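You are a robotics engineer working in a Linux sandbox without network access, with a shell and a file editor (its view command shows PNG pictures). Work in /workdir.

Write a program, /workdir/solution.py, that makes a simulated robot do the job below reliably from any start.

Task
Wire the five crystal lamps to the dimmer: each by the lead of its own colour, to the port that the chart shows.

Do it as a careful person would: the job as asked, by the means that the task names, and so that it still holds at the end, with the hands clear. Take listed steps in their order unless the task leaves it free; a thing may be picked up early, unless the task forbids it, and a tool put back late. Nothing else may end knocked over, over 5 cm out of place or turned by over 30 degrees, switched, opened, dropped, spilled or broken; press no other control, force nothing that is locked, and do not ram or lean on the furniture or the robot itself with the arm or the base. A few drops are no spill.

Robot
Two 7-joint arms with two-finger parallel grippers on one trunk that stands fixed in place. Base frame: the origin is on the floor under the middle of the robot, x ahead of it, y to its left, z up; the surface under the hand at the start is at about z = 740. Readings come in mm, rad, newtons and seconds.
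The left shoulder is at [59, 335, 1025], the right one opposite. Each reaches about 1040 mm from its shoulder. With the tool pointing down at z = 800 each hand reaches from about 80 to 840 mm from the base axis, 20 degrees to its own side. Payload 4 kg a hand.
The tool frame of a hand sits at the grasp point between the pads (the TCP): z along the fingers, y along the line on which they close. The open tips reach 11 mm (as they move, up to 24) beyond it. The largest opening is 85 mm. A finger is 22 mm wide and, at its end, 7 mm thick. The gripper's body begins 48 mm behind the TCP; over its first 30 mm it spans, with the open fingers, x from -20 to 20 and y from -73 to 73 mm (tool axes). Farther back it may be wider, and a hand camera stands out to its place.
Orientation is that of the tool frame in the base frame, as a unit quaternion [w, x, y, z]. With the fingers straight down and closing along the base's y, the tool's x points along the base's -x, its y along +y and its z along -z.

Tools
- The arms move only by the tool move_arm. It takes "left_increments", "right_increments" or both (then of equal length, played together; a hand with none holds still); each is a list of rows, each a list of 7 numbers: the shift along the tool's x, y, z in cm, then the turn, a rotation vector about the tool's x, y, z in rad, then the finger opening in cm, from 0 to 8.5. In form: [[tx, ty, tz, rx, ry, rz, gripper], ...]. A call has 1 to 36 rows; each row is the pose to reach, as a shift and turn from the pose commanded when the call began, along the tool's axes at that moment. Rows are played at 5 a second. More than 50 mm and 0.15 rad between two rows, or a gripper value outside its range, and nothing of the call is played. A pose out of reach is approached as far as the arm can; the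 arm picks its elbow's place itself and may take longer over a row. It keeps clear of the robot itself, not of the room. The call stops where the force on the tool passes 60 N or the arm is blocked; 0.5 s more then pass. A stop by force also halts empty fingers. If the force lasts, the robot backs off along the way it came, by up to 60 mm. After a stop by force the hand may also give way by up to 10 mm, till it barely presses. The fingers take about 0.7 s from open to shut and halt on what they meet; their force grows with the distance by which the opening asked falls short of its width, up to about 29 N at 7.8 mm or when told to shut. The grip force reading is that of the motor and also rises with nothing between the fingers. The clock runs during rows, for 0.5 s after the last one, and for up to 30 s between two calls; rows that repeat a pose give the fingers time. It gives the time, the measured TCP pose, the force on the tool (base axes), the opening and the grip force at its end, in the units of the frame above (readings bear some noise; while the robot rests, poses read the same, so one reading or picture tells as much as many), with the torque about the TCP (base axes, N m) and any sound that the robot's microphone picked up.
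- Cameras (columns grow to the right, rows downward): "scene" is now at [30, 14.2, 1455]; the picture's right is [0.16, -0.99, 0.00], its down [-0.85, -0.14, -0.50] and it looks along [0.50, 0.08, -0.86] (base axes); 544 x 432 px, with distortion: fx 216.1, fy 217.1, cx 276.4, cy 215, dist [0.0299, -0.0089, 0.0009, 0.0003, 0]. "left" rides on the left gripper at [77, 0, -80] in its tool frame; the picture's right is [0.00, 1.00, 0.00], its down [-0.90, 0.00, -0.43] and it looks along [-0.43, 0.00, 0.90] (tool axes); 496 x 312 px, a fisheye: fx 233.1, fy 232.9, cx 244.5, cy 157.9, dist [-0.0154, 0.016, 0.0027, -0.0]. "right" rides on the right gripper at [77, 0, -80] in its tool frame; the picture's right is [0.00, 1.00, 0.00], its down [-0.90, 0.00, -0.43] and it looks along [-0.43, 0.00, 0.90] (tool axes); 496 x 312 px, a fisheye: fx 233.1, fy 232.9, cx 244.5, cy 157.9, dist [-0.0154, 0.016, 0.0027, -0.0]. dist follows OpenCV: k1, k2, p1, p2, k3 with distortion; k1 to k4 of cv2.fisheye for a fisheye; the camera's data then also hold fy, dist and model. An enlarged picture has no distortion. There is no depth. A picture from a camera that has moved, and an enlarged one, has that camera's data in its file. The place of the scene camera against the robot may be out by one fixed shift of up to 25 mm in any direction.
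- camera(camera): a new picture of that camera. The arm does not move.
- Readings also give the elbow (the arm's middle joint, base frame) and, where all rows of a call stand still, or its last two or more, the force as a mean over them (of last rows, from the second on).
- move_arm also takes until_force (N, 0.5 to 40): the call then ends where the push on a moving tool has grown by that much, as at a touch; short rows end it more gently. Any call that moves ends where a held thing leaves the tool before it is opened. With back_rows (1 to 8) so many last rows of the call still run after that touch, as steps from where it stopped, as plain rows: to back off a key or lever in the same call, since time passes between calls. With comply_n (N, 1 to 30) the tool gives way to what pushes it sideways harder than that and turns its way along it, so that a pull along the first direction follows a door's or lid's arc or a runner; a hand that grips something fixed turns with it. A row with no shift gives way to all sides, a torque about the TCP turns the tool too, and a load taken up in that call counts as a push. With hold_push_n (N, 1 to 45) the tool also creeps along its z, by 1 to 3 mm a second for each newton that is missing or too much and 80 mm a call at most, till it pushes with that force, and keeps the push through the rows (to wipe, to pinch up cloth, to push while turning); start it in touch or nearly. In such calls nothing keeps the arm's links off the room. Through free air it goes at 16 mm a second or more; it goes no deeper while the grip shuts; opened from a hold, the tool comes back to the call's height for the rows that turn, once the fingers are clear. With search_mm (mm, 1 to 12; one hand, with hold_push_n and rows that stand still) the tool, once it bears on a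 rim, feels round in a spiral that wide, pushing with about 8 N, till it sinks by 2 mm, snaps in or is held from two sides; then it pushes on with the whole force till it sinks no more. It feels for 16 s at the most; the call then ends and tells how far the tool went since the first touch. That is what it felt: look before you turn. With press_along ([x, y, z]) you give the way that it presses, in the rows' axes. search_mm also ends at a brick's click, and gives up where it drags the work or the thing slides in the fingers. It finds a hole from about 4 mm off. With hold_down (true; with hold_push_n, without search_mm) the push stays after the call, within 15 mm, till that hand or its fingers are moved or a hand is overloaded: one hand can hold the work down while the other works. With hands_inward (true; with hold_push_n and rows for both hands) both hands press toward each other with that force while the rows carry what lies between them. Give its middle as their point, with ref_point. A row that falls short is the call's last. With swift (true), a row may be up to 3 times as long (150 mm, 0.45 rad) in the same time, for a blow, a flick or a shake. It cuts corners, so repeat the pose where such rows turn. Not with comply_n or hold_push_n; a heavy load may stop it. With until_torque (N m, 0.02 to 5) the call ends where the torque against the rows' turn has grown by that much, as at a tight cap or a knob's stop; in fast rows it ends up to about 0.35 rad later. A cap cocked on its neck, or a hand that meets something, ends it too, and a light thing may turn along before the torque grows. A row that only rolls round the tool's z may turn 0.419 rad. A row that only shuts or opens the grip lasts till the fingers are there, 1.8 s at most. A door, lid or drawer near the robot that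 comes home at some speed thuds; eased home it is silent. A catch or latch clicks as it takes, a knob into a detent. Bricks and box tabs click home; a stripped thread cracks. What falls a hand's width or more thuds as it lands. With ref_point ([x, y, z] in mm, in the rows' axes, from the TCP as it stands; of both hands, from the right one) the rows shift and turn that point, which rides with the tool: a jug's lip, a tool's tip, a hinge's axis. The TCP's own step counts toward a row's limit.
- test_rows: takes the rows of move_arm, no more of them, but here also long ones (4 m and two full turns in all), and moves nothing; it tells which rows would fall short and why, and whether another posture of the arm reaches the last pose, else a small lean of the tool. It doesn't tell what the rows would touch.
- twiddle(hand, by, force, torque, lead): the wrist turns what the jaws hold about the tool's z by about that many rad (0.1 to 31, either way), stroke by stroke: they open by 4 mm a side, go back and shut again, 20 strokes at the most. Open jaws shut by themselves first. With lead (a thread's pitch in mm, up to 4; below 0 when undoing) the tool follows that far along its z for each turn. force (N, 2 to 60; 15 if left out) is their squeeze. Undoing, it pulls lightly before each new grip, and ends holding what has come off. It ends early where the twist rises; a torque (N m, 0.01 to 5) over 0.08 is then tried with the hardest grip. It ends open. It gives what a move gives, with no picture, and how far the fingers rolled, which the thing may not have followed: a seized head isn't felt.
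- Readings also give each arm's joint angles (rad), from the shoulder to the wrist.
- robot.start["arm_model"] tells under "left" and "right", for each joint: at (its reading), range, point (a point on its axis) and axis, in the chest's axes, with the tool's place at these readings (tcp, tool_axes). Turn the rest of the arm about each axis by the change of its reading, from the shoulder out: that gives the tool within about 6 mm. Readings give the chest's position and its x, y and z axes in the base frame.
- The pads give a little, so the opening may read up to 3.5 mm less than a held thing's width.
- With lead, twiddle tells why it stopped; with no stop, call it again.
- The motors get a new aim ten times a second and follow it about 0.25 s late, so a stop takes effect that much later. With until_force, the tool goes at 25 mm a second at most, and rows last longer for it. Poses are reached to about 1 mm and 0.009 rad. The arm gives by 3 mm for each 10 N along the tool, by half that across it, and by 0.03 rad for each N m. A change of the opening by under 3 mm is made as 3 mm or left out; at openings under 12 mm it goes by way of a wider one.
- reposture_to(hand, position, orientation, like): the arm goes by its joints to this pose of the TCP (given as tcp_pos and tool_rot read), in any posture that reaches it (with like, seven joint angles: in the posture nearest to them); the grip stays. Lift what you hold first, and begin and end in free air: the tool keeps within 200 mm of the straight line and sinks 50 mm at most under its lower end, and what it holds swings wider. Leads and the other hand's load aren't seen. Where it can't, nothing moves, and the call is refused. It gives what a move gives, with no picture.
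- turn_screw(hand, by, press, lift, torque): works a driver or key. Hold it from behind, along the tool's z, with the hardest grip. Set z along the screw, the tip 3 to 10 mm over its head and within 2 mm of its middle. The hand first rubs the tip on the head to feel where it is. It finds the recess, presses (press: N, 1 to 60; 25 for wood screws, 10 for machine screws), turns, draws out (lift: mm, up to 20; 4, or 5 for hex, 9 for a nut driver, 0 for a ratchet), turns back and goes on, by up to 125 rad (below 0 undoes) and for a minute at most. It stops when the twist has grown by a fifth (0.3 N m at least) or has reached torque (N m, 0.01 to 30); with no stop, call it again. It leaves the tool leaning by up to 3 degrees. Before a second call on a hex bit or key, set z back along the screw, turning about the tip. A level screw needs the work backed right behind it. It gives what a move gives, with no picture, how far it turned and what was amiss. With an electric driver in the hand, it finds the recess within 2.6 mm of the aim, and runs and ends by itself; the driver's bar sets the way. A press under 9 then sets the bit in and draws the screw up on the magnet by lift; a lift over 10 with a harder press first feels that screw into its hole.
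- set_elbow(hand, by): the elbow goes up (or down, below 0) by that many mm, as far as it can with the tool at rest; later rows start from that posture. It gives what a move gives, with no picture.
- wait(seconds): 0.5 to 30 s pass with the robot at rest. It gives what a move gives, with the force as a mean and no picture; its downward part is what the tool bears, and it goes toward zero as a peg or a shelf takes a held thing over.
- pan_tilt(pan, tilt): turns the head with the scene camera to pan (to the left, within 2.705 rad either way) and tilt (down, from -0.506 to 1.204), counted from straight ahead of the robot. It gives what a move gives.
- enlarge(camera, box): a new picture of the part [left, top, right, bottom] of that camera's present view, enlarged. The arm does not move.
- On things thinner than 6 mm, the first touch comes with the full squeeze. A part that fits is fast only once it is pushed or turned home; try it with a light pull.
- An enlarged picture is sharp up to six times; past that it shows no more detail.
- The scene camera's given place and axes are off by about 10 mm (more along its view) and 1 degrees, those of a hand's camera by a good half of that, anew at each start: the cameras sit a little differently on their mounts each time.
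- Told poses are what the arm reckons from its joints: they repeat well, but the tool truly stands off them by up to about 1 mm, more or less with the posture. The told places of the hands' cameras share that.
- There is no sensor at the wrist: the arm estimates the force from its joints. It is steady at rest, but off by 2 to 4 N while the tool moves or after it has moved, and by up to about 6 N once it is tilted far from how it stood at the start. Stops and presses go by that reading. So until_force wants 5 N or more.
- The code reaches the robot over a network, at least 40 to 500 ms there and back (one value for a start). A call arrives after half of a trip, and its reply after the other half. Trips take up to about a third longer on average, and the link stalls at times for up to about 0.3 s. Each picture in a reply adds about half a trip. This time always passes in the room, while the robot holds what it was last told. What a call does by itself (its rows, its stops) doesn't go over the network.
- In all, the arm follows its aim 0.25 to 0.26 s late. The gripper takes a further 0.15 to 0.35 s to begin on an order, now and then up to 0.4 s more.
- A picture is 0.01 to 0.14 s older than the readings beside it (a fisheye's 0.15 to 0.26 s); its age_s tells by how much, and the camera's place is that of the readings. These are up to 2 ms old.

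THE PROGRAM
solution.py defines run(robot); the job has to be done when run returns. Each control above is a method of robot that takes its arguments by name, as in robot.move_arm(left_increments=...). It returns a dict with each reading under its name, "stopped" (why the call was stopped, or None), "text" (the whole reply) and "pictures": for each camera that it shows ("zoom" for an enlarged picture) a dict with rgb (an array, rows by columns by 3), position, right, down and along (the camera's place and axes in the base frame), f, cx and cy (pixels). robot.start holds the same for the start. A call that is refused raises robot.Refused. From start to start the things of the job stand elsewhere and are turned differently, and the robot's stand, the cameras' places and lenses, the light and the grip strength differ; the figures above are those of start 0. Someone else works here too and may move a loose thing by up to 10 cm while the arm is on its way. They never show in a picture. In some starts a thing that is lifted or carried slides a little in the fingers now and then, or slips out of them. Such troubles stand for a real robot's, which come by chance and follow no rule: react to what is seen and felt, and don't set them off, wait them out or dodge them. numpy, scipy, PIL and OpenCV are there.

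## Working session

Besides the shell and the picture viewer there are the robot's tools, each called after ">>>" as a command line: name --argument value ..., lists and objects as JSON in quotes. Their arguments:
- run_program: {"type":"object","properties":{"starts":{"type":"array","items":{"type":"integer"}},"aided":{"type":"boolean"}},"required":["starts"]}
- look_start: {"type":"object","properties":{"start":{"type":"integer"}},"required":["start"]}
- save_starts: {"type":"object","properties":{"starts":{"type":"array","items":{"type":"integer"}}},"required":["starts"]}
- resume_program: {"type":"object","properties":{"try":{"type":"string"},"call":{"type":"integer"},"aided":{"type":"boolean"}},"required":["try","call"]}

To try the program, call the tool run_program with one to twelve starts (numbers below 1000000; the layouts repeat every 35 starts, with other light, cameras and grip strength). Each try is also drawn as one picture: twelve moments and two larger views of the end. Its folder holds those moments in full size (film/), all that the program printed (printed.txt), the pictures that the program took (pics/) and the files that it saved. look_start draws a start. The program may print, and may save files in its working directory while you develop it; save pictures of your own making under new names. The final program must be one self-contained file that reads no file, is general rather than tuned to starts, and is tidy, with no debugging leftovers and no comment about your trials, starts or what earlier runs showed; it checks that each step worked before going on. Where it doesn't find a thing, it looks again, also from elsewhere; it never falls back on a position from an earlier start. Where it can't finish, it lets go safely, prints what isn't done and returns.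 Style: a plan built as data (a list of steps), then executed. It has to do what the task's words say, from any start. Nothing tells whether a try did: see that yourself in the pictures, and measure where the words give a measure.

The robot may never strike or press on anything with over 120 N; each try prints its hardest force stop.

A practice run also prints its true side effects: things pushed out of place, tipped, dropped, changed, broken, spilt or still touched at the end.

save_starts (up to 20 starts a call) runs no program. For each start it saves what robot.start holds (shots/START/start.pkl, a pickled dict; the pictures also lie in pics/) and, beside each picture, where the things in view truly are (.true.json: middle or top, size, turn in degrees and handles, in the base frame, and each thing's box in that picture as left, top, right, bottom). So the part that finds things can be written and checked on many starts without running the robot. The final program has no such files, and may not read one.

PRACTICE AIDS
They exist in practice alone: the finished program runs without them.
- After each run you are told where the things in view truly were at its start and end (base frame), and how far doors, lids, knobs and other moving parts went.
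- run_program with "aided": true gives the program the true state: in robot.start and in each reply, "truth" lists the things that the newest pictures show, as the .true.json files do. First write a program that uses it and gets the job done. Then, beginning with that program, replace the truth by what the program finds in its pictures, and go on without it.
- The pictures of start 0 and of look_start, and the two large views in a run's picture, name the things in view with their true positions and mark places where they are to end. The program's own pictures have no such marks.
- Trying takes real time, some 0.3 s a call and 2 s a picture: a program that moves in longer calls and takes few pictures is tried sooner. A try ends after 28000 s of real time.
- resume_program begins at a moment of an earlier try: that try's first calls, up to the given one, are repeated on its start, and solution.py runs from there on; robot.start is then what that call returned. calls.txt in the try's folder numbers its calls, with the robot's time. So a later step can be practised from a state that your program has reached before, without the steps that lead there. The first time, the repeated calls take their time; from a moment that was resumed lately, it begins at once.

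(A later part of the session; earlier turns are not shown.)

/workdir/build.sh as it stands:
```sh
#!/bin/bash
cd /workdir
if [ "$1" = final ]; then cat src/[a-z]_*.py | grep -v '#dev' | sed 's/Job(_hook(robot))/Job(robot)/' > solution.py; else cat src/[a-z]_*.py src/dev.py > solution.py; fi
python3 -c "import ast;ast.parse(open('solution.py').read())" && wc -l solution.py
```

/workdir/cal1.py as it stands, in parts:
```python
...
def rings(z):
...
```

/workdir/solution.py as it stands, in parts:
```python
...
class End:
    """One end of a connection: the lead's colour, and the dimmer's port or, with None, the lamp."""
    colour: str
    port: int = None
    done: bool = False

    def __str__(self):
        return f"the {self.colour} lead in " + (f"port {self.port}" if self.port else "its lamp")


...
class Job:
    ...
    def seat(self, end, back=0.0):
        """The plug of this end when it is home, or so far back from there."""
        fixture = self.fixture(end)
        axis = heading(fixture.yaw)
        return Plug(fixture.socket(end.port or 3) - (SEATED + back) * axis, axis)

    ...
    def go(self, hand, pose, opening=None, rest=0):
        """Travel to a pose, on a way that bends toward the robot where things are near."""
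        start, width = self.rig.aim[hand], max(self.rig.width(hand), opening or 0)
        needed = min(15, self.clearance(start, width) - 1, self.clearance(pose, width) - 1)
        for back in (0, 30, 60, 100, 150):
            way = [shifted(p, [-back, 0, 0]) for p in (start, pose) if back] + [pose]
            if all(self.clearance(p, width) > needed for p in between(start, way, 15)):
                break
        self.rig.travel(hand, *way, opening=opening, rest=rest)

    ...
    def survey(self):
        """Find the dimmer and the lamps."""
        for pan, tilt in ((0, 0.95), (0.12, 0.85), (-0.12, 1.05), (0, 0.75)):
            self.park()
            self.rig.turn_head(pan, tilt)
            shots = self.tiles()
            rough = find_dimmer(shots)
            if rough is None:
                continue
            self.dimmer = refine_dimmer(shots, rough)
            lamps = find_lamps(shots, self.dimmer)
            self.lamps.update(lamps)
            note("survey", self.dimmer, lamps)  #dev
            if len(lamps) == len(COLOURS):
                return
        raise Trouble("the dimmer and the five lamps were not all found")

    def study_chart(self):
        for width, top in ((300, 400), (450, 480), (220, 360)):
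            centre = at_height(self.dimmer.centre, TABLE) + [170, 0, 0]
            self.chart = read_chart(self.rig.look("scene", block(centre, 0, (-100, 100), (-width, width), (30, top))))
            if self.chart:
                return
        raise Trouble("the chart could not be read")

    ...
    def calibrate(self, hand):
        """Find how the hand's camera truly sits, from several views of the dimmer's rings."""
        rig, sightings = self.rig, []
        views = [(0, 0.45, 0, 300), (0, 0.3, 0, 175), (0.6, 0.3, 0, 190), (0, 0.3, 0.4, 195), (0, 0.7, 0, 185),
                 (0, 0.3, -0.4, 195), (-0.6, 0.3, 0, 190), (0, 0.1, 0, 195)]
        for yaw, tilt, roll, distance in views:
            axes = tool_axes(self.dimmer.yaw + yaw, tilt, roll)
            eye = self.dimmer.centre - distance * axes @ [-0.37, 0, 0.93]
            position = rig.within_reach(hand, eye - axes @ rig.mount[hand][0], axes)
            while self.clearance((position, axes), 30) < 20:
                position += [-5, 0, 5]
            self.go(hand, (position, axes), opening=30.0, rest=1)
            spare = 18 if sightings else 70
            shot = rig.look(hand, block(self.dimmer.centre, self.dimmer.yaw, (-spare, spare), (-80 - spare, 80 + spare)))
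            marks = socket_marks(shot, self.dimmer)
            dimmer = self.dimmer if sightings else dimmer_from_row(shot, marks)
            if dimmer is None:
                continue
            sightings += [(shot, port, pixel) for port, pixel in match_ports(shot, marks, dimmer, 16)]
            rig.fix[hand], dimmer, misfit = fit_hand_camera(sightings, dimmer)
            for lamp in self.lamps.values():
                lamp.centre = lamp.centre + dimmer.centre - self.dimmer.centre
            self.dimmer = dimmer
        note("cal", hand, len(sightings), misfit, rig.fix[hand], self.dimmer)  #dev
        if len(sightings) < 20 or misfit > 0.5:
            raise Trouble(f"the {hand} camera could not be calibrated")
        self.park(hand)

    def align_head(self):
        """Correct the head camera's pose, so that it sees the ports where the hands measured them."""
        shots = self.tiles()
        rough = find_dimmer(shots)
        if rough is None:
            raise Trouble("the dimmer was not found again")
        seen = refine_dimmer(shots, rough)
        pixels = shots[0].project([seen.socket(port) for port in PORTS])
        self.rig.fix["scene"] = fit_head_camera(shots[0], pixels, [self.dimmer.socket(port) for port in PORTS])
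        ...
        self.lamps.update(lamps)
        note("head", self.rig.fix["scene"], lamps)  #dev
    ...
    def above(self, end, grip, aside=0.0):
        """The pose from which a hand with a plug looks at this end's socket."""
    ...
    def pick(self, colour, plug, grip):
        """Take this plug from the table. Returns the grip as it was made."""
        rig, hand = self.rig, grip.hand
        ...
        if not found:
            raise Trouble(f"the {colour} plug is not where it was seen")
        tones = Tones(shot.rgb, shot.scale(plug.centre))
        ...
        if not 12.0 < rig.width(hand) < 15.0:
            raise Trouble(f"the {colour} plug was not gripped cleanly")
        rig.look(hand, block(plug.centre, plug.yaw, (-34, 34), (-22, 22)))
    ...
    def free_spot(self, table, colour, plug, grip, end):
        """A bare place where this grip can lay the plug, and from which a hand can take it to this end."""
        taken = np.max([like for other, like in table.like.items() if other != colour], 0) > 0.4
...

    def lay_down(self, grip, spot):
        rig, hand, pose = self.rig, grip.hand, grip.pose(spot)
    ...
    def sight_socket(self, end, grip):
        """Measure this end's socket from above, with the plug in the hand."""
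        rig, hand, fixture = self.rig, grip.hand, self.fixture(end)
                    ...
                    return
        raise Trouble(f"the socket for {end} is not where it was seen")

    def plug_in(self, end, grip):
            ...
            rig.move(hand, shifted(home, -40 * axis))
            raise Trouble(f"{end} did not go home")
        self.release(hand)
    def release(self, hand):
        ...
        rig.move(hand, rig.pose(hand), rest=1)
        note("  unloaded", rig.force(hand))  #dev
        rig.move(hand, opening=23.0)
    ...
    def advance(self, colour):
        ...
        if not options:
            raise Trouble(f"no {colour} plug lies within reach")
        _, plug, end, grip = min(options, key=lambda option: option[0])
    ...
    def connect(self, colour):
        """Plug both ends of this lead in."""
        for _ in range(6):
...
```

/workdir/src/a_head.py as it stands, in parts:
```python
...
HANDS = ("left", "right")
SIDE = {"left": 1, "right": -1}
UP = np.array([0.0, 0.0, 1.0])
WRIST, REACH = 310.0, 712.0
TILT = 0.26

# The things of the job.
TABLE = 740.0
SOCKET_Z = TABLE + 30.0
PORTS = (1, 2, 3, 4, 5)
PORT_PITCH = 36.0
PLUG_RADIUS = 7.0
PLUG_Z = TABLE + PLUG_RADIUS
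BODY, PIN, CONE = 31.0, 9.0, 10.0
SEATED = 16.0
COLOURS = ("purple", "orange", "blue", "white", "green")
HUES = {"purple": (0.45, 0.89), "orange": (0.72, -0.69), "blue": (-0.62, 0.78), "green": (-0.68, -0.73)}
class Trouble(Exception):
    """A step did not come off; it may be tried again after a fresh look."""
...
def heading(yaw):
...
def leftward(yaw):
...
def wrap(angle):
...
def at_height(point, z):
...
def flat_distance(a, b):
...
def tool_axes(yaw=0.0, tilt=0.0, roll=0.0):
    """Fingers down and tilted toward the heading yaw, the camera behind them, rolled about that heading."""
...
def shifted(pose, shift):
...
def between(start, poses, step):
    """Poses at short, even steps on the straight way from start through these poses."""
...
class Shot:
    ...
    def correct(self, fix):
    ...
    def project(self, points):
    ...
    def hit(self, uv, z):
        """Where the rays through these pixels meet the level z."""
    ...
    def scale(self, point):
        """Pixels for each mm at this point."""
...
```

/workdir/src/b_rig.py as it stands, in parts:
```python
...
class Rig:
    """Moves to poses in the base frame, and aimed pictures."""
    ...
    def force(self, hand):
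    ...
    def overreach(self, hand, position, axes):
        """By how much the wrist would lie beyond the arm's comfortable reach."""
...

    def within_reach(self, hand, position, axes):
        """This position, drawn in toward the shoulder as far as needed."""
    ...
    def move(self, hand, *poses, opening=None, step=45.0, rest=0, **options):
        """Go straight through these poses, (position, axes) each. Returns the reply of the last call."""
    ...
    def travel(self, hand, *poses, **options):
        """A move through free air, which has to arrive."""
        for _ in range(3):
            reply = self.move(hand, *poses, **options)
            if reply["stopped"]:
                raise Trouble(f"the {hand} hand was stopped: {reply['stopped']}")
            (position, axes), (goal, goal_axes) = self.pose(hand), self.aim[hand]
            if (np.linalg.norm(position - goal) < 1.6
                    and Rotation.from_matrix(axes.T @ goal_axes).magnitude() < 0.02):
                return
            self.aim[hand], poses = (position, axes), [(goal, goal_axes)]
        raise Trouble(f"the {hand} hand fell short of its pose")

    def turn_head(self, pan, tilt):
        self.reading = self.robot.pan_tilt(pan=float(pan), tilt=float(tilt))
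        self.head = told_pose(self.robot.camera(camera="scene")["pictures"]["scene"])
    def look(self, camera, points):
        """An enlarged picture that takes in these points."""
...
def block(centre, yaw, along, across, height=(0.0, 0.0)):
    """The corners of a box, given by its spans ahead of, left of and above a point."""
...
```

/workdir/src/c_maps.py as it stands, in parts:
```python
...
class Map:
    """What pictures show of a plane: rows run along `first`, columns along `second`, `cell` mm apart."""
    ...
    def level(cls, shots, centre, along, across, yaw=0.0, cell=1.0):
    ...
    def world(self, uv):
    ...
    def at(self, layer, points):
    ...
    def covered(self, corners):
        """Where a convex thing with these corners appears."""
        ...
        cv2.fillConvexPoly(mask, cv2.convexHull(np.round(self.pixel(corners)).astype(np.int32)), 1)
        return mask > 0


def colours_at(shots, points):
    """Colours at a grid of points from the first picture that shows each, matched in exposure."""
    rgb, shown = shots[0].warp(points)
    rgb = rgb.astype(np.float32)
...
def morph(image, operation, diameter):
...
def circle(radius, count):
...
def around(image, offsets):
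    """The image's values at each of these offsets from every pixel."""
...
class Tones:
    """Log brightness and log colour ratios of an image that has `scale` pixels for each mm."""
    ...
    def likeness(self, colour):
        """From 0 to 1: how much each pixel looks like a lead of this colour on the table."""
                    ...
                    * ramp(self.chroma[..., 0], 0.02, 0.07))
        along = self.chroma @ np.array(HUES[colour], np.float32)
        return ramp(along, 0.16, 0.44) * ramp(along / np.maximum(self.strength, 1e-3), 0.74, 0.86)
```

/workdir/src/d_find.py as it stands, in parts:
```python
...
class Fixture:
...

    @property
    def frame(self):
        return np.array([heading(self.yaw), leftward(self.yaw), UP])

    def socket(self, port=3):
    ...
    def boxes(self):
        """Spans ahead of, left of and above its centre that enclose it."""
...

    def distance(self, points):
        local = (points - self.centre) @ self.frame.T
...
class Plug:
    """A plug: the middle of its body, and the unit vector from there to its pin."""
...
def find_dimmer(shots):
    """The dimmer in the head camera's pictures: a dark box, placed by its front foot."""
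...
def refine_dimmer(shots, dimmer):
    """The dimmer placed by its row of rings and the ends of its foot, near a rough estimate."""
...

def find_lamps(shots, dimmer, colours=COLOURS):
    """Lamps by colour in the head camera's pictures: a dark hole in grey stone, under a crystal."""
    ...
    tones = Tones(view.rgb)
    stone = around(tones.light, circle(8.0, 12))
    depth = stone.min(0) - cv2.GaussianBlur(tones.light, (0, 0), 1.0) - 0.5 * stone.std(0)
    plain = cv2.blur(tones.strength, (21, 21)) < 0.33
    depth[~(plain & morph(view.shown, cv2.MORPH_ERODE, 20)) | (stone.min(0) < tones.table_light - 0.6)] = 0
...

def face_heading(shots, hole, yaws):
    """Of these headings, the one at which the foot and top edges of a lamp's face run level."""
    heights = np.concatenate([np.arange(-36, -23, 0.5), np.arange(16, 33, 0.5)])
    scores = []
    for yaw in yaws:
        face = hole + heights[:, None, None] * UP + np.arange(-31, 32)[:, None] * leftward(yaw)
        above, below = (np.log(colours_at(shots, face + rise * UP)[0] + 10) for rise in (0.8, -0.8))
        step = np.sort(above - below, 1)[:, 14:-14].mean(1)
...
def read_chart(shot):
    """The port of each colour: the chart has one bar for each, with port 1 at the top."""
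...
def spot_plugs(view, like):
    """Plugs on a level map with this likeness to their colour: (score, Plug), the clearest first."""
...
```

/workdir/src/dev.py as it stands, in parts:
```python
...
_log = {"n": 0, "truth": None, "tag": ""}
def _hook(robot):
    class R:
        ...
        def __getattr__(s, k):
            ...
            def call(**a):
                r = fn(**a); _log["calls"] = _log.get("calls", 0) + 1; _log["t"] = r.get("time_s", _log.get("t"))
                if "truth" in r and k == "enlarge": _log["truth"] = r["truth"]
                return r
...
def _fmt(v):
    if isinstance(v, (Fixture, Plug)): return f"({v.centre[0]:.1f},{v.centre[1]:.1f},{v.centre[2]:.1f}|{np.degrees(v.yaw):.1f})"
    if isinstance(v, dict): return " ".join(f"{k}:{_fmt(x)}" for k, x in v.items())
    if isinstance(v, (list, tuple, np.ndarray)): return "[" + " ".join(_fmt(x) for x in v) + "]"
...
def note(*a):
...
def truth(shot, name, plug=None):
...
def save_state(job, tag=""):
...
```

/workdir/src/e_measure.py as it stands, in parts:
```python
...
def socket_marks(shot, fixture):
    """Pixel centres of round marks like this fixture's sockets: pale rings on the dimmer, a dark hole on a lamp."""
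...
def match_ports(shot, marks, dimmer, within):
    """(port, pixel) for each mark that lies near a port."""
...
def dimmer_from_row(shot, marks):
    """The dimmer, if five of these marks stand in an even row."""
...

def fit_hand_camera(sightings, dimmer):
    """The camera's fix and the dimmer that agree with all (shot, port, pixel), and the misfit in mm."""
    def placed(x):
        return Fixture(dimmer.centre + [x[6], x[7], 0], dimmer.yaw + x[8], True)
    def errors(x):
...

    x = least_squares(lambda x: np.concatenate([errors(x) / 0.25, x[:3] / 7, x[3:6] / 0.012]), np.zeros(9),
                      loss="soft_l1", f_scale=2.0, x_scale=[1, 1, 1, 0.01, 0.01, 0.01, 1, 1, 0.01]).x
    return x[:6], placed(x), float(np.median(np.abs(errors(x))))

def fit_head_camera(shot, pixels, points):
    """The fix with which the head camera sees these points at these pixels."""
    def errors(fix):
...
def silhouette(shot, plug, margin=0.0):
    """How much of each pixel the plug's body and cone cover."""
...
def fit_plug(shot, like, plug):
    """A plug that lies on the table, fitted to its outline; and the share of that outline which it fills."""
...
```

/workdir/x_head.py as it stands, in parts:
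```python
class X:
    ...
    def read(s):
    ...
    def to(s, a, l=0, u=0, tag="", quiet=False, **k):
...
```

View /workdir/v/a.png

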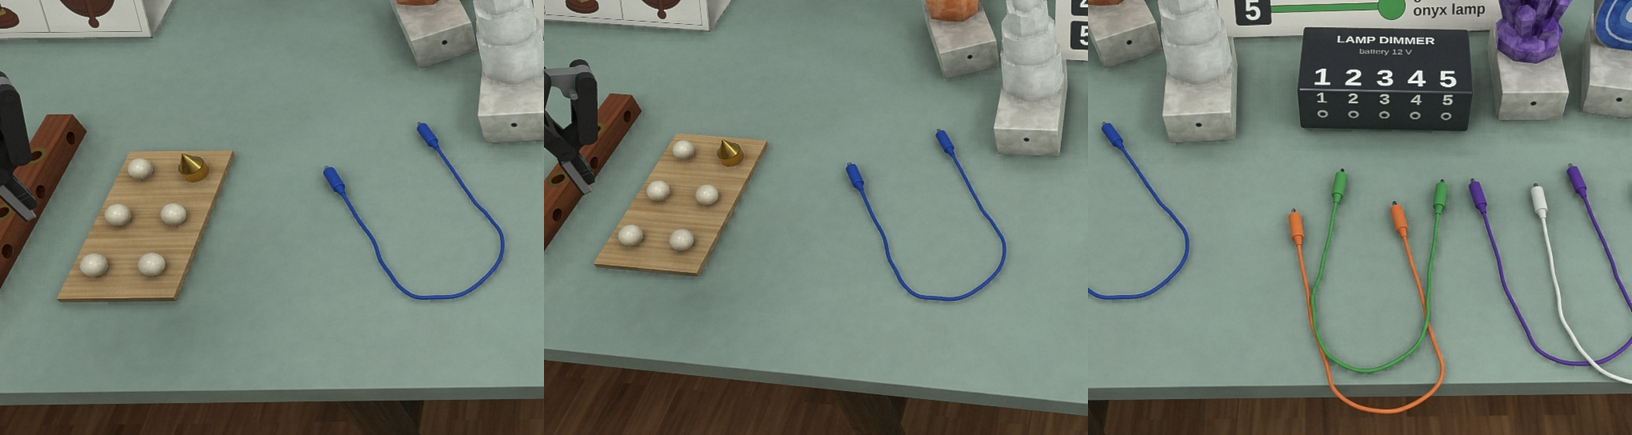

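```bash
cd /workdir && cp -r src src_old1 && python3 - <<'E'
import re
def sub(f,a,b):
    s=open(f).read(); assert s.count(a)==1,(f,a,s.count(a)); open(f,'w').write(s.replace(a,b))
sub('src/a_head.py','''WRIST, REACH = 310.0, 712.0
TILT = 0.26
''','''WRIST, REACH = 310.0, 718.0          # the wrist behind the TCP, and its reach from the shoulder
FINGERTIP, FINGER_WIDTH = 23.7, 22.0
''')
sub('src/a_head.py','PLUG_RADIUS = 7.0','PLUG_RADIUS = 6.8')
sub('src/b_rig.py','''        for _ in range(3):
            reply = self.move(hand, *poses, **options)
            if reply["stopped"]:
                raise Trouble(f"the {hand} hand was stopped: {reply['stopped']}")
            (position, axes), (goal, goal_axes) = self.pose(hand), self.aim[hand]
            if (np.linalg.norm(position - goal) < 1.6
                    and Rotation.from_matrix(axes.T @ goal_axes).magnitude() < 0.02):
                return
            self.aim[hand], poses = (position, axes), [(goal, goal_axes)]
        raise Trouble(f"the {hand} hand fell short of its pose")
''','''        for _ in range(3):
            reply = self.move(hand, *poses, **options)
            if reply["stopped"]:
                raise Trouble(f"the {hand} hand was stopped: {reply['stopped']}")
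            (position, axes), (goal, goal_axes) = self.pose(hand), self.aim[hand]
            if (np.linalg.norm(position - goal) < 3.5
                    and Rotation.from_matrix(axes.T @ goal_axes).magnitude() < 0.03):
                return
            note("  short", hand, position - goal, self.force(hand), reply["text"][-200:].replace("\\n", " "))  #dev
            self.aim[hand], poses = (position, axes), [(goal, goal_axes)]
        raise Trouble(f"the {hand} hand fell short of its pose")
''')
sub('src/b_rig.py','''    def within_reach(''','''    def twist_room(self, hand, position, axes):
        """How far the hand could still turn about the upright at this pose; below zero, it is out of range."""
        (x, y, _), across = position - self.shoulder[hand], axes[:, 1]
        twist = 1.3 + wrap(SIDE[hand] * (np.arctan2(-across[0], across[1]) - np.arctan2(y, x)) - 1.3)
        slack = -self.overreach(hand, position, axes)
        return min(twist + min(0.75, 0.11 + 0.0025 * slack), min(3.1, 0.9 + 0.022 * slack) - twist)

    def within_reach(''')
sub('src/c_maps.py','''        along = self.chroma @ np.array(HUES[colour], np.float32)
''','''        along = self.chroma @ np.array(HUES[colour], np.float32)
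''')
s=open('src/c_maps.py').read()
s+='''
    def unlike(self, colour):
        """Which pixels are clearly not of this colour, however they are shaded."""
        if colour == "white":
            return self.strength > 0.45
        return (self.chroma @ np.array(HUES[colour]) < np.maximum(0.12, 0.6 * self.strength)) & (self.light > np.log(45))
'''
open('src/c_maps.py','w').write(s)
sub('src/d_find.py','''def face_heading(shots, hole, yaws):
    """Of these headings, the one at which the foot and top edges of a lamp's face run level."""
    heights = np.concatenate([np.arange(-36, -23, 0.5), np.arange(16, 33, 0.5)])
    scores = []
    for yaw in yaws:
        face = hole + heights[:, None, None] * UP + np.arange(-31, 32)[:, None] * leftward(yaw)
''','''def face_heading(shots, hole, yaws, across=(-31, 31), top=24):
    """Of these headings, the one at which the foot and top edges of the face round a hole run level."""
    heights = np.concatenate([np.arange(-36, -23, 0.5), np.arange(top - 8, top + 9, 0.5)])
    scores = []
    for yaw in yaws:
        face = hole + heights[:, None, None] * UP + np.linspace(*across, 63)[:, None] * leftward(yaw)
''')
sub('src/d_find.py','''    @property
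    def tip(self):
        return self.centre + (BODY / 2 + PIN) * self.axis
''','''    @property
    def frame(self):
        return np.array([self.axis, leftward(self.yaw), UP])
''')
sub('src/e_measure.py','''def fit_hand_camera(sightings, dimmer):
    """The camera's fix and the dimmer that agree with all (shot, port, pixel), and the misfit in mm."""
''','''def finger_seam(shot, pose):
    """The pixel at which the dark seam between the shut fingers of a hand at this pose is seen."""
    tcp, tool = pose
    seam = tcp + tool @ [FINGER_WIDTH / 2, 0, 4]
    view = Map([shot], seam, tool[:, 2], tool[:, 1], (-8, 8), (-12, 12), cell=0.1)
    light = np.log(np.median(view.rgb.mean(-1), 0) + 10)
    contrast = ndimage.correlate1d(light, np.r_[np.ones(19), -np.ones(37), np.ones(19)], mode="nearest")
    return shot.project(view.world([60 + np.argmax(contrast[60:-60]), 80]))


def fit_hand_camera(sightings, dimmer, seam):
    """The camera's fix and the dimmer that agree with all (shot, port, pixel), and the misfit in mm.

    The seam, as (shot, the hand's pose, pixel), has to lie midway between the fingers.
    """
    def off_seam(fix):
        shot, (tcp, tool), pixel = seam
        shot.correct(fix)
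        middle = tcp + tool @ [FINGER_WIDTH / 2, 0, 4]
        return (shot.project(middle) - pixel)[:1] / shot.scale(middle)

''')
sub('src/e_measure.py','''    x = least_squares(lambda x: np.concatenate([errors(x) / 0.25, x[:3] / 7, x[3:6] / 0.012]), np.zeros(9),
                      loss="soft_l1", f_scale=2.0, x_scale=[1, 1, 1, 0.01, 0.01, 0.01, 1, 1, 0.01]).x
''','''    def residuals(x):
        return np.concatenate([errors(x) / 0.25, off_seam(x[:6]) / 0.02, x[:3] / 7, x[3:6] / 0.012])

    x = least_squares(residuals, np.zeros(9), loss="soft_l1", f_scale=2.0,
                      x_scale=[1, 1, 1, 0.01, 0.01, 0.01, 1, 1, 0.01]).x
''')
s=open('src/e_measure.py').read()
s+='''


def strange_share(shot, colour, plug):
    """The share of a held plug's outline in which something of another colour is seen."""
    inside = silhouette(shot, plug, -2.2) > 0.5
    return float(Tones(shot.rgb).unlike(colour)[inside].mean()) if inside.any() else 1.0


class Surroundings:
    """What lies close to a loose plug, on a map in its own axes: its own cord, and other leads."""

    def __init__(self, shot, colour, plug, fixtures):
        view = Map.level([shot], plug.centre, (-100, 50), (-50, 50), plug.yaw, cell=0.5)
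        tones = Tones(view.rgb, 2.0)
        self.along, self.across, _ = np.moveaxis((view.points - plug.centre) @ plug.frame.T, -1, 0)
        self.own = (tones.likeness(colour) > 0.5) & view.shown
        others = np.max([tones.likeness(other) for other in COLOURS if other != colour], 0) > 0.5
        others &= (np.abs(self.along - BODY / 2 - PIN / 2) > 8) | (np.abs(self.across) > 4) | (tones.strength > 0.4)
        others |= self.own & (np.abs(self.across) > 11) & (self.along > -BODY / 2 - CONE)
        self.others = morph(others & view.shown & ~view.hidden_by(fixtures), cv2.MORPH_OPEN, 5)

    def cord_at(self, behind):
        """How far to the left of the plug's axis its cord runs so far behind its middle, if it is seen."""
        found = self.across[self.own & (np.abs(self.along + behind) < 4) & (np.abs(self.across) < 0.3 * behind)]
        return float(np.median(found)) if len(found) > 60 and np.std(found) < 3 else None

    def in_the_way(self, behind, aside, half_width):
        """The area of other leads in a strip as long as the fingers are wide."""
        strip = (np.abs(self.along + behind - 2) < 17) & (np.abs(self.across - aside) < half_width)
        return 0.25 * np.count_nonzero(self.others & strip)

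    def way_out(self, behind):
        """How far the plug has to be drawn back to get it from under what lies on it ahead of the fingers."""
        over = self.along[self.others & (np.abs(self.across) < 4) & (self.along > -behind) & (self.along < 30)]
        return 38 - float(over.min()) if len(over) > 20 else 0.0
'''
open('src/e_measure.py','w').write(s)
sub('src/c_maps.py','''        return mask > 0

''','''        return mask > 0

    def hidden_by(self, fixtures):
        return np.any([self.covered(block(f.centre, f.yaw, *box)) for f in fixtures for box in f.boxes()], 0)

''')
E
cat > src/f_job.py <<'E'


# ---------------------------------------------------------------------------------- the job

@dataclass(frozen=True)
class Grip:
    """How a hand takes a plug: its tilt, its heading against the plug's, and where its fingertips go."""
    hand: str
    tilt: float
    turn: float = 0.0
    behind: float = -1.0
    aside: float = 0.0
    rise: float = -0.7

    @property
    def firm(self):
        """Whether the plug's front lies deep between the pads, as pushing it home asks."""
        return abs(self.turn) < 1 and self.behind < 0 and self.rise < 2

    @property
    def opening(self):
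        return 23.0 + 25 * abs(np.sin(self.turn))

    def pose(self, plug):
        axes = tool_axes(plug.yaw + self.turn, self.tilt)
        height = FINGERTIP * np.cos(self.tilt) + FINGER_WIDTH / 2 * np.sin(self.tilt) + self.rise - PLUG_RADIUS
        return plug.centre + [-self.behind, self.aside, 0] @ plug.frame - height / np.cos(self.tilt) * axes[:, 2], axes


@dataclass
class End:
    """One end of a connection: the lead's colour, and the dimmer's port or, with None, the lamp."""
    colour: str
    port: int = None
    done: bool = False
    mishaps: int = 0

    def __str__(self):
        return f"the {self.colour} lead in " + (f"port {self.port}" if self.port else "its lamp")


@dataclass
class Table:
    """The table as the head camera sees it: where each colour lies, and where its top is."""
    view: Map
    like: dict
    top: np.ndarray


class Push:
    """Moves of a hand with a plug in the axes of a socket: ahead, left and up from where the plug is home."""

    def __init__(self, rig, hand, home, frame):
        self.rig, self.hand, self.home, self.frame = rig, hand, home, frame
        self.snapped = False

    @property
    def depth(self):
        return float((self.rig.pose(self.hand)[0] - self.home[0]) @ self.frame[0])

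    def through(self, *points):
        reply = self.rig.move(self.hand, *[shifted(self.home, np.array(point) @ self.frame) for point in points], step=12)
        self.snapped |= "snap" in reply["text"]
        note("   to", np.array(points[-1], float), self.frame @ (self.rig.pose(self.hand)[0] - self.home[0]), self.frame @ self.rig.force(self.hand), "SNAP" * self.snapped)  #dev
        if reply["stopped"]:
            raise Trouble(f"the push was stopped: {reply['stopped']}")

    def touch(self, up):
        """Creep ahead until the pin bears lightly. Returns the depth at which it does."""
        for aim in np.arange(-8.0, 1.0, 1.5):
            self.through((aim, 0, up))
            if aim - self.depth > 2.0:
                return self.depth
        raise Trouble("the pin met nothing")

    def enter(self, up):
        """Circle the pin under a light push. Returns the depth of the socket's mouth if the pin sinks in."""
        mouth = self.touch(up)
        spiral = np.column_stack([np.linspace(mouth + 2.5, mouth + 7, 16), np.tile(circle(4.5, 8), (2, 1)) + [0, up + 0.5]])
        self.through(*spiral, (mouth + 7, 0, up + 0.7))
        return mouth if self.snapped or self.depth > mouth + 1.0 else None

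    def press(self, mouth, up):
        """Push harder step by step, and bear down where the socket gives way, until the plug snaps home."""
        aim, down = mouth + 7, 0.0
        while not self.snapped and aim - self.depth < 28 and self.depth < mouth + 15:
            if self.depth > mouth + 7 + down and down < 7:
                down += 2.5
            aim += 2.0
            self.through((aim, 0, up - down))
        return self.snapped


class Job:
    def __init__(self, robot):
        self.rig = Rig(robot)
        self.dimmer, self.lamps, self.ends = None, {}, []

    # -- room to move

    @property
    def fixtures(self):
        return [fixture for fixture in (self.dimmer, *self.lamps.values()) if fixture]

    def fixture(self, end):
        return self.dimmer if end.port else self.lamps[end.colour]

    def seat(self, end, back=0.0):
        """The plug of this end when it is home, or so far back from there."""
        fixture = self.fixture(end)
        axis = heading(fixture.yaw)
        return Plug(fixture.socket(end.port or 3) - (SEATED + back) * axis, axis)

    def clearance(self, pose, opening):
        """The least gap between a hand at this pose and the dimmer, a lamp or a plug that is home."""
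        half = opening / 2
        balls = np.array([(0, s * (half + y), z, r) for s in (1, -1) for y, z, r in ((2, 12, 11), (9, -15, 14))]
                         + [(0, s * (0.4 * half + 30), -45, 22) for s in (1, -1)]
                         + [(0, 0, -85, 42), (0, 0, -130, 46), (0, 0, -190, 52), (0, 0, -260, 58), (77, 0, -90, 28)])
        points = pose[0] + balls[:, :3] @ pose[1].T
        gaps = [fixture.distance(points) for fixture in self.fixtures]
        gaps += [np.linalg.norm(points - self.seat(end, back).centre, axis=1) - PLUG_RADIUS
                 for end in self.ends if end.done for back in (-5, 10, 22)]
        return min([(gap - balls[:, 3]).min() for gap in gaps], default=100.0)

    def can_take(self, grip, plug, above=0.0):
        """Whether the arm reaches the pose of this grip, with its wrist in range and the hand clear of things."""
        pose = shifted(grip.pose(plug), above * UP)
        return (self.rig.overreach(grip.hand, *pose) <= 0 and self.rig.twist_room(grip.hand, *pose) > 0
                and self.clearance(pose, grip.opening) > 1)

    def go(self, hand, pose, opening=None, **options):
        """Travel to a pose, on a way that bends toward the robot where things are near."""
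        start, width = self.rig.aim[hand], max(self.rig.width(hand), opening or 0)
        needed = min(15, self.clearance(start, width) - 1, self.clearance(pose, width) - 1)
        for backs in sorted(product((0, 30, 60, 100, 150, 200), repeat=2), key=sum):
            way = [shifted(p, [-back, 0, 0]) for p, back in zip((start, pose), backs) if back] + [pose]
            if all(self.clearance(p, width) > needed for p in between(start, way, 15)):
                break
        self.rig.travel(hand, *way, opening=opening, **options)

    def carry(self, hand, pose):
        """Take a plug to a pose, slowly enough to feel it when the lead catches on something."""
        self.go(hand, pose, until_force=SNAG_FORCE, rest=1)

    def park(self, *hands):
        for hand in hands or HANDS:
            pose = np.array([380.0, 480.0 * SIDE[hand], 1030.0]), tool_axes(0.75 * SIDE[hand])
            position, axes = self.rig.aim[hand]
            if position[2] < 850:
                self.rig.move(hand, (at_height(position, 860.0), axes))
            if np.linalg.norm(position - pose[0]) > 5:
                self.go(hand, pose, opening=30.0)
                note("  parked", hand, self.rig.reading[hand + "_elbow"], self.rig.pose(hand)[0] - pose[0], self.rig.force(hand))  #dev

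    # -- looking with the head

    def tiles(self, along, height=0.0):
        """Three enlarged pictures that together show a strip of the table, the middle one first."""
        self.park()
        x, y, _ = self.dimmer.centre if self.dimmer else (680.0, 0.0, 0.0)
        return [self.rig.look("scene", block(np.array([x, y + aside, TABLE]), 0, along, (-210, 210), (0, height)))
                for aside in (0, 400, -400)]

    def row_tiles(self):
        return self.tiles((-210, 260), 120.0)

    def survey(self):
        """Find the dimmer and the lamps."""
        for pan, tilt in ((0, 0.95), (0.12, 0.85), (-0.12, 1.05), (0, 0.75)):
            self.park()
            self.rig.turn_head(pan, tilt)
            shots = self.row_tiles()
            rough = find_dimmer(shots)
            if rough is None:
                continue
            self.dimmer = refine_dimmer(shots, rough)
            self.lamps = find_lamps(shots, self.dimmer)
            note("survey", self.dimmer, self.lamps)  #dev
            if len(self.lamps) == len(COLOURS):
                return
        raise Trouble("the dimmer and the five lamps were not all found")

    def study_chart(self):
        """Read from the chart which port each lead belongs in."""
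        for width, top in ((300, 400), (450, 480), (220, 360)):
            centre = at_height(self.dimmer.centre, TABLE) + [170, 0, 0]
            chart = read_chart(self.rig.look("scene", block(centre, 0, (-100, 100), (-width, width), (30, top))))
            if chart:
                self.ends = [End(colour, port) for colour in COLOURS for port in (chart[colour], None)]
                return
        raise Trouble("the chart could not be read")

    def track(self, shots):
        """Take note of a dimmer, or of a lamp with a free socket, that has been moved."""
        rough = find_dimmer(shots)
        if rough and flat_distance(rough.centre, self.dimmer.centre) > 16:
            seen = refine_dimmer(shots, rough)
            if 14 < flat_distance(seen.centre, self.dimmer.centre) < 160:
                note("MOVED dimmer", self.dimmer, seen)  #dev
                self.dimmer = seen
        for end in self.ends:
            if not end.port and not end.done and not self.lamps[end.colour].shows_hole(shots):
                seen = find_lamps(shots, self.dimmer, [end.colour]).get(end.colour)
                note("MOVED?", end.colour, self.lamps[end.colour], seen)  #dev
                if seen and 12 < flat_distance(seen.centre, self.lamps[end.colour].centre) < 160:
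                    self.lamps[end.colour] = seen

    def overview(self):
        shots = self.tiles((-360, 240))
        self.track(shots)
        view = Map.level(shots, at_height(self.dimmer.centre, PLUG_Z), (-380, 130), (-620, 620))
        tones = Tones(view.rgb)
        free = view.shown & ~view.hidden_by(self.fixtures)
        bare = free & (tones.strength < 0.13) & (np.abs(tones.light - tones.table_light) < 0.5)
        top = morph(morph(morph(bare, cv2.MORPH_OPEN, 5), cv2.MORPH_CLOSE, 45), cv2.MORPH_OPEN, 45)
        near = morph(top, cv2.MORPH_DILATE, 31)
        return Table(view, {colour: tones.likeness(colour) * (free & near) for colour in COLOURS}, top)

    def loose_plugs(self, table, colour):
        """The plugs of this lead that lie on the table."""
        like, count = table.like[colour].copy(), 2
        for end in self.ends:
            if end.colour == colour and end.done:
                seat, count = self.seat(end), count - 1
                like[table.view.covered(block(seat.centre, seat.yaw, (-29, 19), (-12, 12), (-8, 8)))] = 0
        found = spot_plugs(table.view, like)[:count]
        note("loose", colour, found)  #dev
        return [plug for score, plug in found if score > min(1.0, found[0][0] - 0.05)]

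    # -- calibration

    def calibrate(self, hand):
        """Find how the hand's camera truly sits, from its fingers and several views of the dimmer's rings."""
        rig, sightings, seam, misfit = self.rig, [], None, np.inf
        views = [(0, 0.45, 0, 300), (0, 0.3, 0, 175), (0.6, 0.3, 0, 190), (0, 0.3, 0.4, 195), (0, 0.7, 0, 185),
                 (0, 0.3, -0.4, 195), (-0.6, 0.3, 0, 190), (0, 0.1, 0, 195)]
        for yaw, tilt, roll, distance in views:
            axes = tool_axes(self.dimmer.yaw + yaw, tilt, roll)
            eye = self.dimmer.centre - distance * axes @ [-0.37, 0, 0.93]
            position = rig.within_reach(hand, eye - axes @ rig.mount[hand][0], axes)
            while self.clearance((position, axes), 30) < 20:
                position += [-5, 0, 5]
            if rig.twist_room(hand, position, axes) < -0.1:
                continue
            self.go(hand, (position, axes), opening=0.0, rest=1)
            if seam is None:
                rig.move(hand, rest=2)
                tcp, tool = rig.pose(hand)
                shot = rig.look(hand, tcp + np.array(list(product([11], (-25, 25), (-15, 25)))) @ tool.T)
                seam = shot, (tcp, tool), finger_seam(shot, (tcp, tool))
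            spare = 18 if sightings else 70
            shot = rig.look(hand, block(self.dimmer.centre, self.dimmer.yaw, (-spare, spare), (-80 - spare, 80 + spare)))
            marks = socket_marks(shot, self.dimmer)
            dimmer = self.dimmer if sightings else dimmer_from_row(shot, marks)
            if dimmer is None:
                continue
            sightings += [(shot, port, pixel) for port, pixel in match_ports(shot, marks, dimmer, 16)]
            rig.fix[hand], dimmer, misfit = fit_hand_camera(sightings, dimmer, seam)
            for lamp in self.lamps.values():
                lamp.centre = lamp.centre + dimmer.centre - self.dimmer.centre
            self.dimmer = dimmer
        note("cal", hand, len(sightings), misfit, rig.fix[hand], self.dimmer)  #dev
        self.park(hand)
        if len(sightings) < 20 or misfit > 0.6:
            raise Trouble(f"the {hand} camera could not be calibrated")

    def align_head(self):
        """Correct the head camera's pose, so that it sees the ports where the hands measured them."""
        shots = self.row_tiles()
        rough = find_dimmer(shots)
        if rough is None:
            raise Trouble("the dimmer was not found again")
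        seen = refine_dimmer(shots, rough)
        pixels = shots[0].project([seen.socket(port) for port in PORTS])
        self.rig.fix["scene"] = fit_head_camera(shots[0], pixels, [self.dimmer.socket(port) for port in PORTS])
        self.lamps.update(find_lamps([shot.correct(self.rig.fix["scene"]) for shot in shots], self.dimmer))
        note("head", self.rig.fix["scene"], self.lamps)  #dev

    # -- picking up

    def serves(self, grip, end):
        """Whether a plug in this grip can be pushed into this end's socket."""
        pose = replace(grip, turn=0.0).pose(self.seat(end, -12))
        return grip.firm and self.rig.overreach(grip.hand, *pose) <= 0 and self.rig.twist_room(grip.hand, *pose) > -0.2

    def approaches(self, plug, end):
        """The ways in which a hand can get hold of this plug, each with what speaks against it."""
        ways = []
        for hand, tilt, turn, behind in product(HANDS, TILTS, (0, 0.2, -0.2, 0.4, -0.4, np.pi), (-1, 22, 48, 72)):
            grip = Grip(hand, tilt, turn, behind)
            if self.can_take(grip, plug) and self.can_take(grip, plug, HOVER):
                strain = max(0, 80 + self.rig.overreach(hand, *grip.pose(self.seat(end))))
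                ways.append((400 * (not self.serves(grip, end)) + 900 * tilt + 150 * abs(turn) + 2 * behind
                             + (strain if self.serves(grip, end) else 0), grip))
        return ways

    def examine(self, colour, plug, grip):
        """Look at a plug from just above. Returns how it truly lies, and its surroundings."""
        rig, hand = self.rig, grip.hand
        self.go(hand, shifted(grip.pose(plug), HOVER * UP), opening=grip.opening, rest=1)
        shot = rig.look(hand, block(plug.centre, plug.yaw, (-95, 50), (-55, 55)))
        view = Map.level([shot], plug.centre, (-80, 60), (-60, 60), plug.yaw, cell=0.5)
        found = spot_plugs(view, Tones(view.rgb, 2.0).likeness(colour) * (view.shown & ~view.hidden_by(self.fixtures)))
        if not found:
            raise Trouble(f"the {colour} plug is not where it was seen")
        _, seen = max(found, key=lambda option: option[0] - flat_distance(option[1].centre, plug.centre) / 100)
        seen, filled = fit_plug(shot, Tones(shot.rgb, shot.scale(plug.centre)).likeness(colour), seen)
        note("examine", colour, grip, "head", plug, "fine", seen, filled, truth(shot, colour, seen))  #dev
        if filled < 0.5:
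            raise Trouble(f"the {colour} plug could not be made out")
        return seen, Surroundings(shot, colour, seen, self.fixtures)

    def choose_grip(self, plug, near, grip, mishaps):
        """The firm grip if nothing is in its way; else a light one above other cords, or one on the plug's cord."""
        firm = replace(grip, behind=-1.0)
        options = [(near.in_the_way(firm.behind, 0, firm.opening / 2 + 8), firm)]
        options += [(4 * near.in_the_way(behind, 0, 5), replace(grip, behind=behind, rise=4.5)) for behind in (2, 12, 22)]
        for behind in (38, 48, 60, 72):
            aside = near.cord_at(behind)
            if aside is not None:
                options.append((near.in_the_way(behind, aside, grip.opening / 2 + 8), replace(grip, behind=behind, aside=aside)))
        note("  options", [(area, g.behind) for area, g in options])  #dev
        options = sorted((option for option in options if self.can_take(option[1], plug)), key=lambda option: option[0] // 14)
        if not options:
            raise Trouble("there is no room for the fingers")
        return options[mishaps // 2 % len(options) if mishaps % 2 == 0 else 0][1]

    def holds(self, grip):
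        """Whether the opening is that of a plug, or of its cord, between the pads."""
        low, high = (12.3, 14.8) if grip.behind < 20 else (0.8, 14.8)
        return self.rig.opening[grip.hand] == 0 and low < self.rig.width(grip.hand) < high

    def check_hold(self, colour, grip, plug):
        """See that the plug sits between the fingers as expected, with no other cord on it. Returns the picture."""
        shot = self.rig.look(grip.hand, block(plug.centre, plug.yaw, (-34, 45), (-22, 22)))
        share = strange_share(shot, colour, plug)
        note("  hold", self.rig.width(grip.hand), share, truth(shot, colour, plug))  #dev
        if not self.holds(grip) or share > 0.1:
            raise Trouble(f"the {colour} plug does not sit cleanly in the fingers")
        return shot

    def pick(self, colour, plug, near, grip):
        """Take this plug from the table. Returns the grip as it was made."""
        rig, hand, pose = self.rig, grip.hand, grip.pose(plug)
        rig.travel(hand, shifted(pose, 24 * UP))
        rig.move(hand, pose, step=8, rest=1)
        rig.move(hand, opening=0.0)
        miss = plug.frame @ (rig.pose(hand)[0] - pose[0])
        note("  shut", grip, rig.width(hand), rig.force(hand), miss)  #dev
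        lying = Plug(plug.centre + miss[1] * plug.frame[1], heading(plug.yaw + np.arcsin(np.sin(grip.turn))))
        try:
            if miss[2] > 3 or not self.holds(grip):
                raise Trouble(f"the {colour} plug was not gripped cleanly")
            if grip.behind < 20 and abs(grip.turn) < 1:
                self.check_hold(colour, grip, lying)
        except Trouble:
            rig.move(hand, opening=grip.opening)
            raise
        out = shifted(pose, 6 * UP - near.way_out(grip.behind) * plug.axis)
        rig.move(hand, shifted(pose, 6 * UP), out, step=10)
        rig.move(hand, shifted(out, (60 if grip.firm else 22) * UP), until_force=SNAG_FORCE)
        turn = np.pi * round(grip.turn / np.pi)
        return replace(grip, turn=turn, rise=min(grip.rise + miss[2], 1.9 if grip.firm else 9))

    # -- laying down

    def free_spot(self, table, plug, grip, end):
        """A bare place where this grip can lay the plug, and from which a hand can take it to this end."""
        taken = np.max(list(table.like.values()), 0) > 0.4
        others = np.max([like for colour, like in table.like.items() if colour != end.colour], 0) > 0.4
        taken &= others | (np.linalg.norm(table.view.points - plug.centre, axis=-1) > 110)
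        room = cv2.distanceTransform((table.top & ~taken).astype(np.uint8), cv2.DIST_L2, 3)
        seat, options = self.seat(end), []
        offsets = np.array(list(product(range(-230, -39, 12), range(-480, 481, 12), [0])))
        centres = at_height(self.dimmer.centre, PLUG_Z) + offsets
        for yaw in np.unique(np.round(np.r_[-0.4, 0, 0.4, wrap(plug.yaw + np.array([-1.2, -0.6, 0, 0.6, 1.2]))], 1)):
            gaps = table.view.at(room, centres[:, None] + np.outer((-40, -25, -10, 5, 20), heading(yaw))).min(1)
            costs = (14 * np.maximum(0, 32 - gaps) + 0.5 * np.linalg.norm(centres - plug.centre, axis=1) + 50 * abs(yaw)
                     + 0.25 * np.linalg.norm(centres - seat.centre, axis=1) + 30 * abs(wrap(yaw - plug.yaw)))
            options += [(cost, Plug(centre, heading(yaw))) for cost, centre in zip(costs, centres) if cost < 750]
        takers = [Grip(hand, tilt) for hand in HANDS for tilt in TILTS if self.serves(Grip(hand, tilt), end)]
        spots = [spot for _, spot in sorted(options, key=lambda option: option[0])]
        for handed_on in (True, False):
            for spot in spots:
                near = [replace(spot, centre=spot.centre + [14, y, 0]) for y in (-15, 15)]
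                if self.can_take(grip, spot) and self.can_take(grip, spot, 60) and (not handed_on or any(
                        all(self.can_take(taker, p) and self.can_take(taker, p, HOVER) for p in near) for taker in takers)):
                    return spot
        return plug

    def lay_down(self, grip, spot):
        """Put the plug down at this spot or, where its lead holds it back, below where the hand has got to."""
        rig, hand, pose = self.rig, grip.hand, grip.pose(spot)
        far = flat_distance(rig.aim[hand][0], pose[0]) > 110 or rig.aim[hand][0][2] > 810
        try:
            self.carry(hand, shifted(pose, (60 if far else 24) * UP))
        except Trouble as trouble:
            note("  lay_down", trouble)  #dev
            pose = at_height(rig.aim[hand][0], pose[0][2]), rig.aim[hand][1]
            while self.clearance(pose, grip.opening) < 3:
                pose = shifted(pose, [-10, 0, 0])
            rig.move(hand, (at_height(pose[0], rig.aim[hand][0][2]), pose[1]), until_force=2 * SNAG_FORCE)
        rig.move(hand, shifted(pose, 1.5 * UP), until_force=SNAG_FORCE)
        rig.move(hand, opening=24.0)

    # -- plugging in

    def sight_socket(self, end, grip):
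        """Measure this end's socket from above, with the plug in the hand."""
        rig, hand, fixture = self.rig, grip.hand, self.fixture(end)
        socket = fixture.socket(end.port or 3)
        side = np.sign(rig.pose(hand)[0][1] - socket[1]) or 1.0
        for aside, up in ((28 * side, 90), (-28 * side, 90), (20 * side, 60), (45 * side, 110), (0.0, 60)):
            position, axes = shifted(grip.pose(self.seat(end, 34)), up * UP + aside * leftward(fixture.yaw))
            pose = rig.within_reach(hand, position, axes), axes
            if self.clearance(pose, 14) < 8:
                continue
            self.carry(hand, pose)
            if not self.holds(grip):
                raise Trouble(f"the {end.colour} plug has slipped out")
            shot = rig.look(hand, block(socket, fixture.yaw, (-25, 25), (-60, 60), (-30, 40)))
            holes = [hole for hole in shot.hit(socket_marks(shot, fixture), SOCKET_Z)
                     if flat_distance(hole, socket) < (15 if end.port else 40)]
            if len(holes) == 1:
                offset = (socket - fixture.centre) @ leftward(fixture.yaw)
                face = ((max(-50, -92 - offset), min(50, 92 - offset)), 36) if end.port else ()
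                yaw = face_heading([shot], holes[0], fixture.yaw + np.arange(-0.24, 0.24, 0.006), *face)
                note("  hole", str(end), aside, fixture.frame @ (holes[0] - socket), np.degrees([fixture.yaw, yaw]), truth(shot, "dimmer" if end.port else "lamp"))  #dev
                fixture.centre, fixture.yaw = holes[0] - offset * leftward(yaw), yaw
                return
        raise Trouble(f"the socket for {end} is not where it was seen")

    def line_up(self, end, grip):
        """Bring the plug before its socket, and measure from there how far to the side the hole lies."""
        rig, hand, fixture = self.rig, grip.hand, self.fixture(end)
        before = grip.pose(self.seat(end, 23))
        rig.travel(hand, shifted(grip.pose(self.seat(end, 30)), 34 * UP), before, until_force=SNAG_FORCE, rest=1)
        plug = self.seat(end, 23)
        shot = self.check_hold(end.colour, grip, replace(plug, centre=plug.centre + rig.pose(hand)[0] - before[0]))
        misses = (shot.hit(socket_marks(shot, fixture), SOCKET_Z) - fixture.socket(end.port or 3)) @ fixture.frame.T
        note("  lined", misses, rig.force(hand))  #dev
        for miss in misses:
            if np.linalg.norm(miss) < 7:
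                fixture.centre = fixture.centre + miss[1] * fixture.frame[1]
                break

    def plug_in(self, end, grip):
        rig, hand, fixture = self.rig, grip.hand, self.fixture(end)
        self.sight_socket(end, grip)
        self.line_up(end, grip)
        push = Push(rig, hand, grip.pose(self.seat(end)), fixture.frame)
        for up in (0.3, 3.0, -2.4):
            push.through((-13, 0, up))
            mouth = push.enter(up)
            if mouth is not None:
                end.done = push.press(mouth, up)
                fixture.centre = fixture.centre + max(0.0, push.depth - mouth - 9) * fixture.frame[0]
                break
            push.through((-12, 0, up))
        note("  RESULT", str(end), hand, end.done, "mouth", mouth, "depth", push.depth, "aim", float((rig.aim[hand][0] - push.home[0]) @ push.frame[0]))  #dev
        if not end.done:
            push.through((push.depth - 24, 0, 0))
            raise Trouble(f"{end} did not go home")
        rig.move(hand, shifted(rig.pose(hand), -1.0 * fixture.frame[0]), rest=1)
        note("  unloaded", rig.force(hand))  #dev
        rig.move(hand, opening=22.0)
        rig.move(hand, shifted(rig.aim[hand], 24 * UP), shifted(rig.aim[hand], 80 * UP - 25 * fixture.frame[0]), step=25)

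    # -- one lead

    def advance(self, colour):
        """Bring one loose plug of this lead to a socket, or to a place from which it can be taken there."""
        save_state(self, colour)  #dev
        ends = [end for end in self.ends if end.colour == colour and not end.done]
        table = self.overview()
        options = [(cost + flat_distance(plug.centre, self.seat(end).centre) - 1.5 * self.seat(end).centre[0] + 150 * end.mishaps,
                    plug, end, grip)
                   for plug, end in product(self.loose_plugs(table, colour), ends) for cost, grip in self.approaches(plug, end)]
        if not options:
            raise Trouble(f"no {colour} plug lies within reach")
        _, plug, end, grip = min(options, key=lambda option: option[0])
        try:
            plug, near = self.examine(colour, plug, grip)
            grip = self.choose_grip(plug, near, grip, end.mishaps)
            grip = self.pick(colour, plug, near, grip)
            if self.serves(grip, end):
                self.plug_in(end, grip)
        except Trouble:
            end.mishaps += 1
            raise
        finally:
            if self.rig.opening[grip.hand] == 0:
                spot = self.free_spot(table, plug, grip, end)
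                note("  spot", spot)  #dev
                self.lay_down(grip, spot)

    def connect(self, colour):
        """Plug both ends of this lead in."""
        for _ in range(7):
            if all(end.done for end in self.ends if end.colour == colour):
                return
            if sum(end.mishaps for end in self.ends if end.colour == colour) >= 4: return  #dev
            try:
                self.advance(colour)
            except Trouble as trouble:
                note("TROUBLE", trouble)  #dev


def run(robot):
    job = Job(_hook(robot))
    job.survey(); job.study_chart(); job.calibrate("left"); job.calibrate("right"); job.align_head()
    for colour in ("green", "purple", "orange", "white", "blue"):
        job.connect(colour)
    job.overview()
    print([str(end) for end in job.ends if not end.done], _log["t"], _log["calls"])
E
python3 - <<'E'
def sub(f,a,b):
    s=open(f).read(); assert s.count(a)==1,(f,a,s.count(a)); open(f,'w').write(s.replace(a,b))
sub('/workdir/src/a_head.py','''FINGERTIP, FINGER_WIDTH = 23.7, 22.0
''','''FINGERTIP, FINGER_WIDTH = 23.7, 22.0
TILTS = (0.1, 0.17, 0.26, 0.34)      # the more upright the hand, the better it holds a plug
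HOVER = 90.0                         # how far above a plug the hand looks at it
SNAG_FORCE = 9.0
''')
sub('/workdir/src/d_find.py','''    def distance(self, points):''','''    def shows_hole(self, shots):
        """Whether the head camera's pictures show a lamp's dark hole about where it should be."""
        light = Tones(Map.level(shots, self.centre, (-22, 22), (-22, 22)).rgb).light
        return hole_depth(light)[10:-10, 10:-10].max() > 0.18

    def distance(self, points):''')
sub('/workdir/src/d_find.py','''    stone = around(tones.light, circle(8.0, 12))
    depth = stone.min(0) - cv2.GaussianBlur(tones.light, (0, 0), 1.0) - 0.5 * stone.std(0)
''','''    depth, stone = hole_depth(tones.light), around(tones.light, circle(8.0, 12))
''')
sub('/workdir/src/d_find.py','''def find_lamps(''','''def hole_depth(light):
    """How much darker each point of a map is than the even ground all round it."""
    stone = around(light, circle(8.0, 12))
    return stone.min(0) - cv2.GaussianBlur(light, (0, 0), 1.0) - 0.5 * stone.std(0)


def find_lamps(''')
sub('/workdir/src/dev.py','''    if isinstance(v, dict): return " ".join''','''    if isinstance(v, Grip): return f"<{v.hand[0]} t{v.tilt} y{v.turn:.1f} b{v.behind:.0f} a{v.aside:.0f} r{v.rise:.1f}>"
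    if isinstance(v, dict): return " ".join''')
sub('/workdir/src/dev.py','''                if "truth" in r and k == "enlarge"''','''                for line in r["text"].split("\\n"):
                    if "heard" in line and line.strip() != "heard: snap": note("   HEARD", line)
                if "truth" in r and k == "enlarge"''')
E
./build.sh
```

```text
1286 solution.py
```

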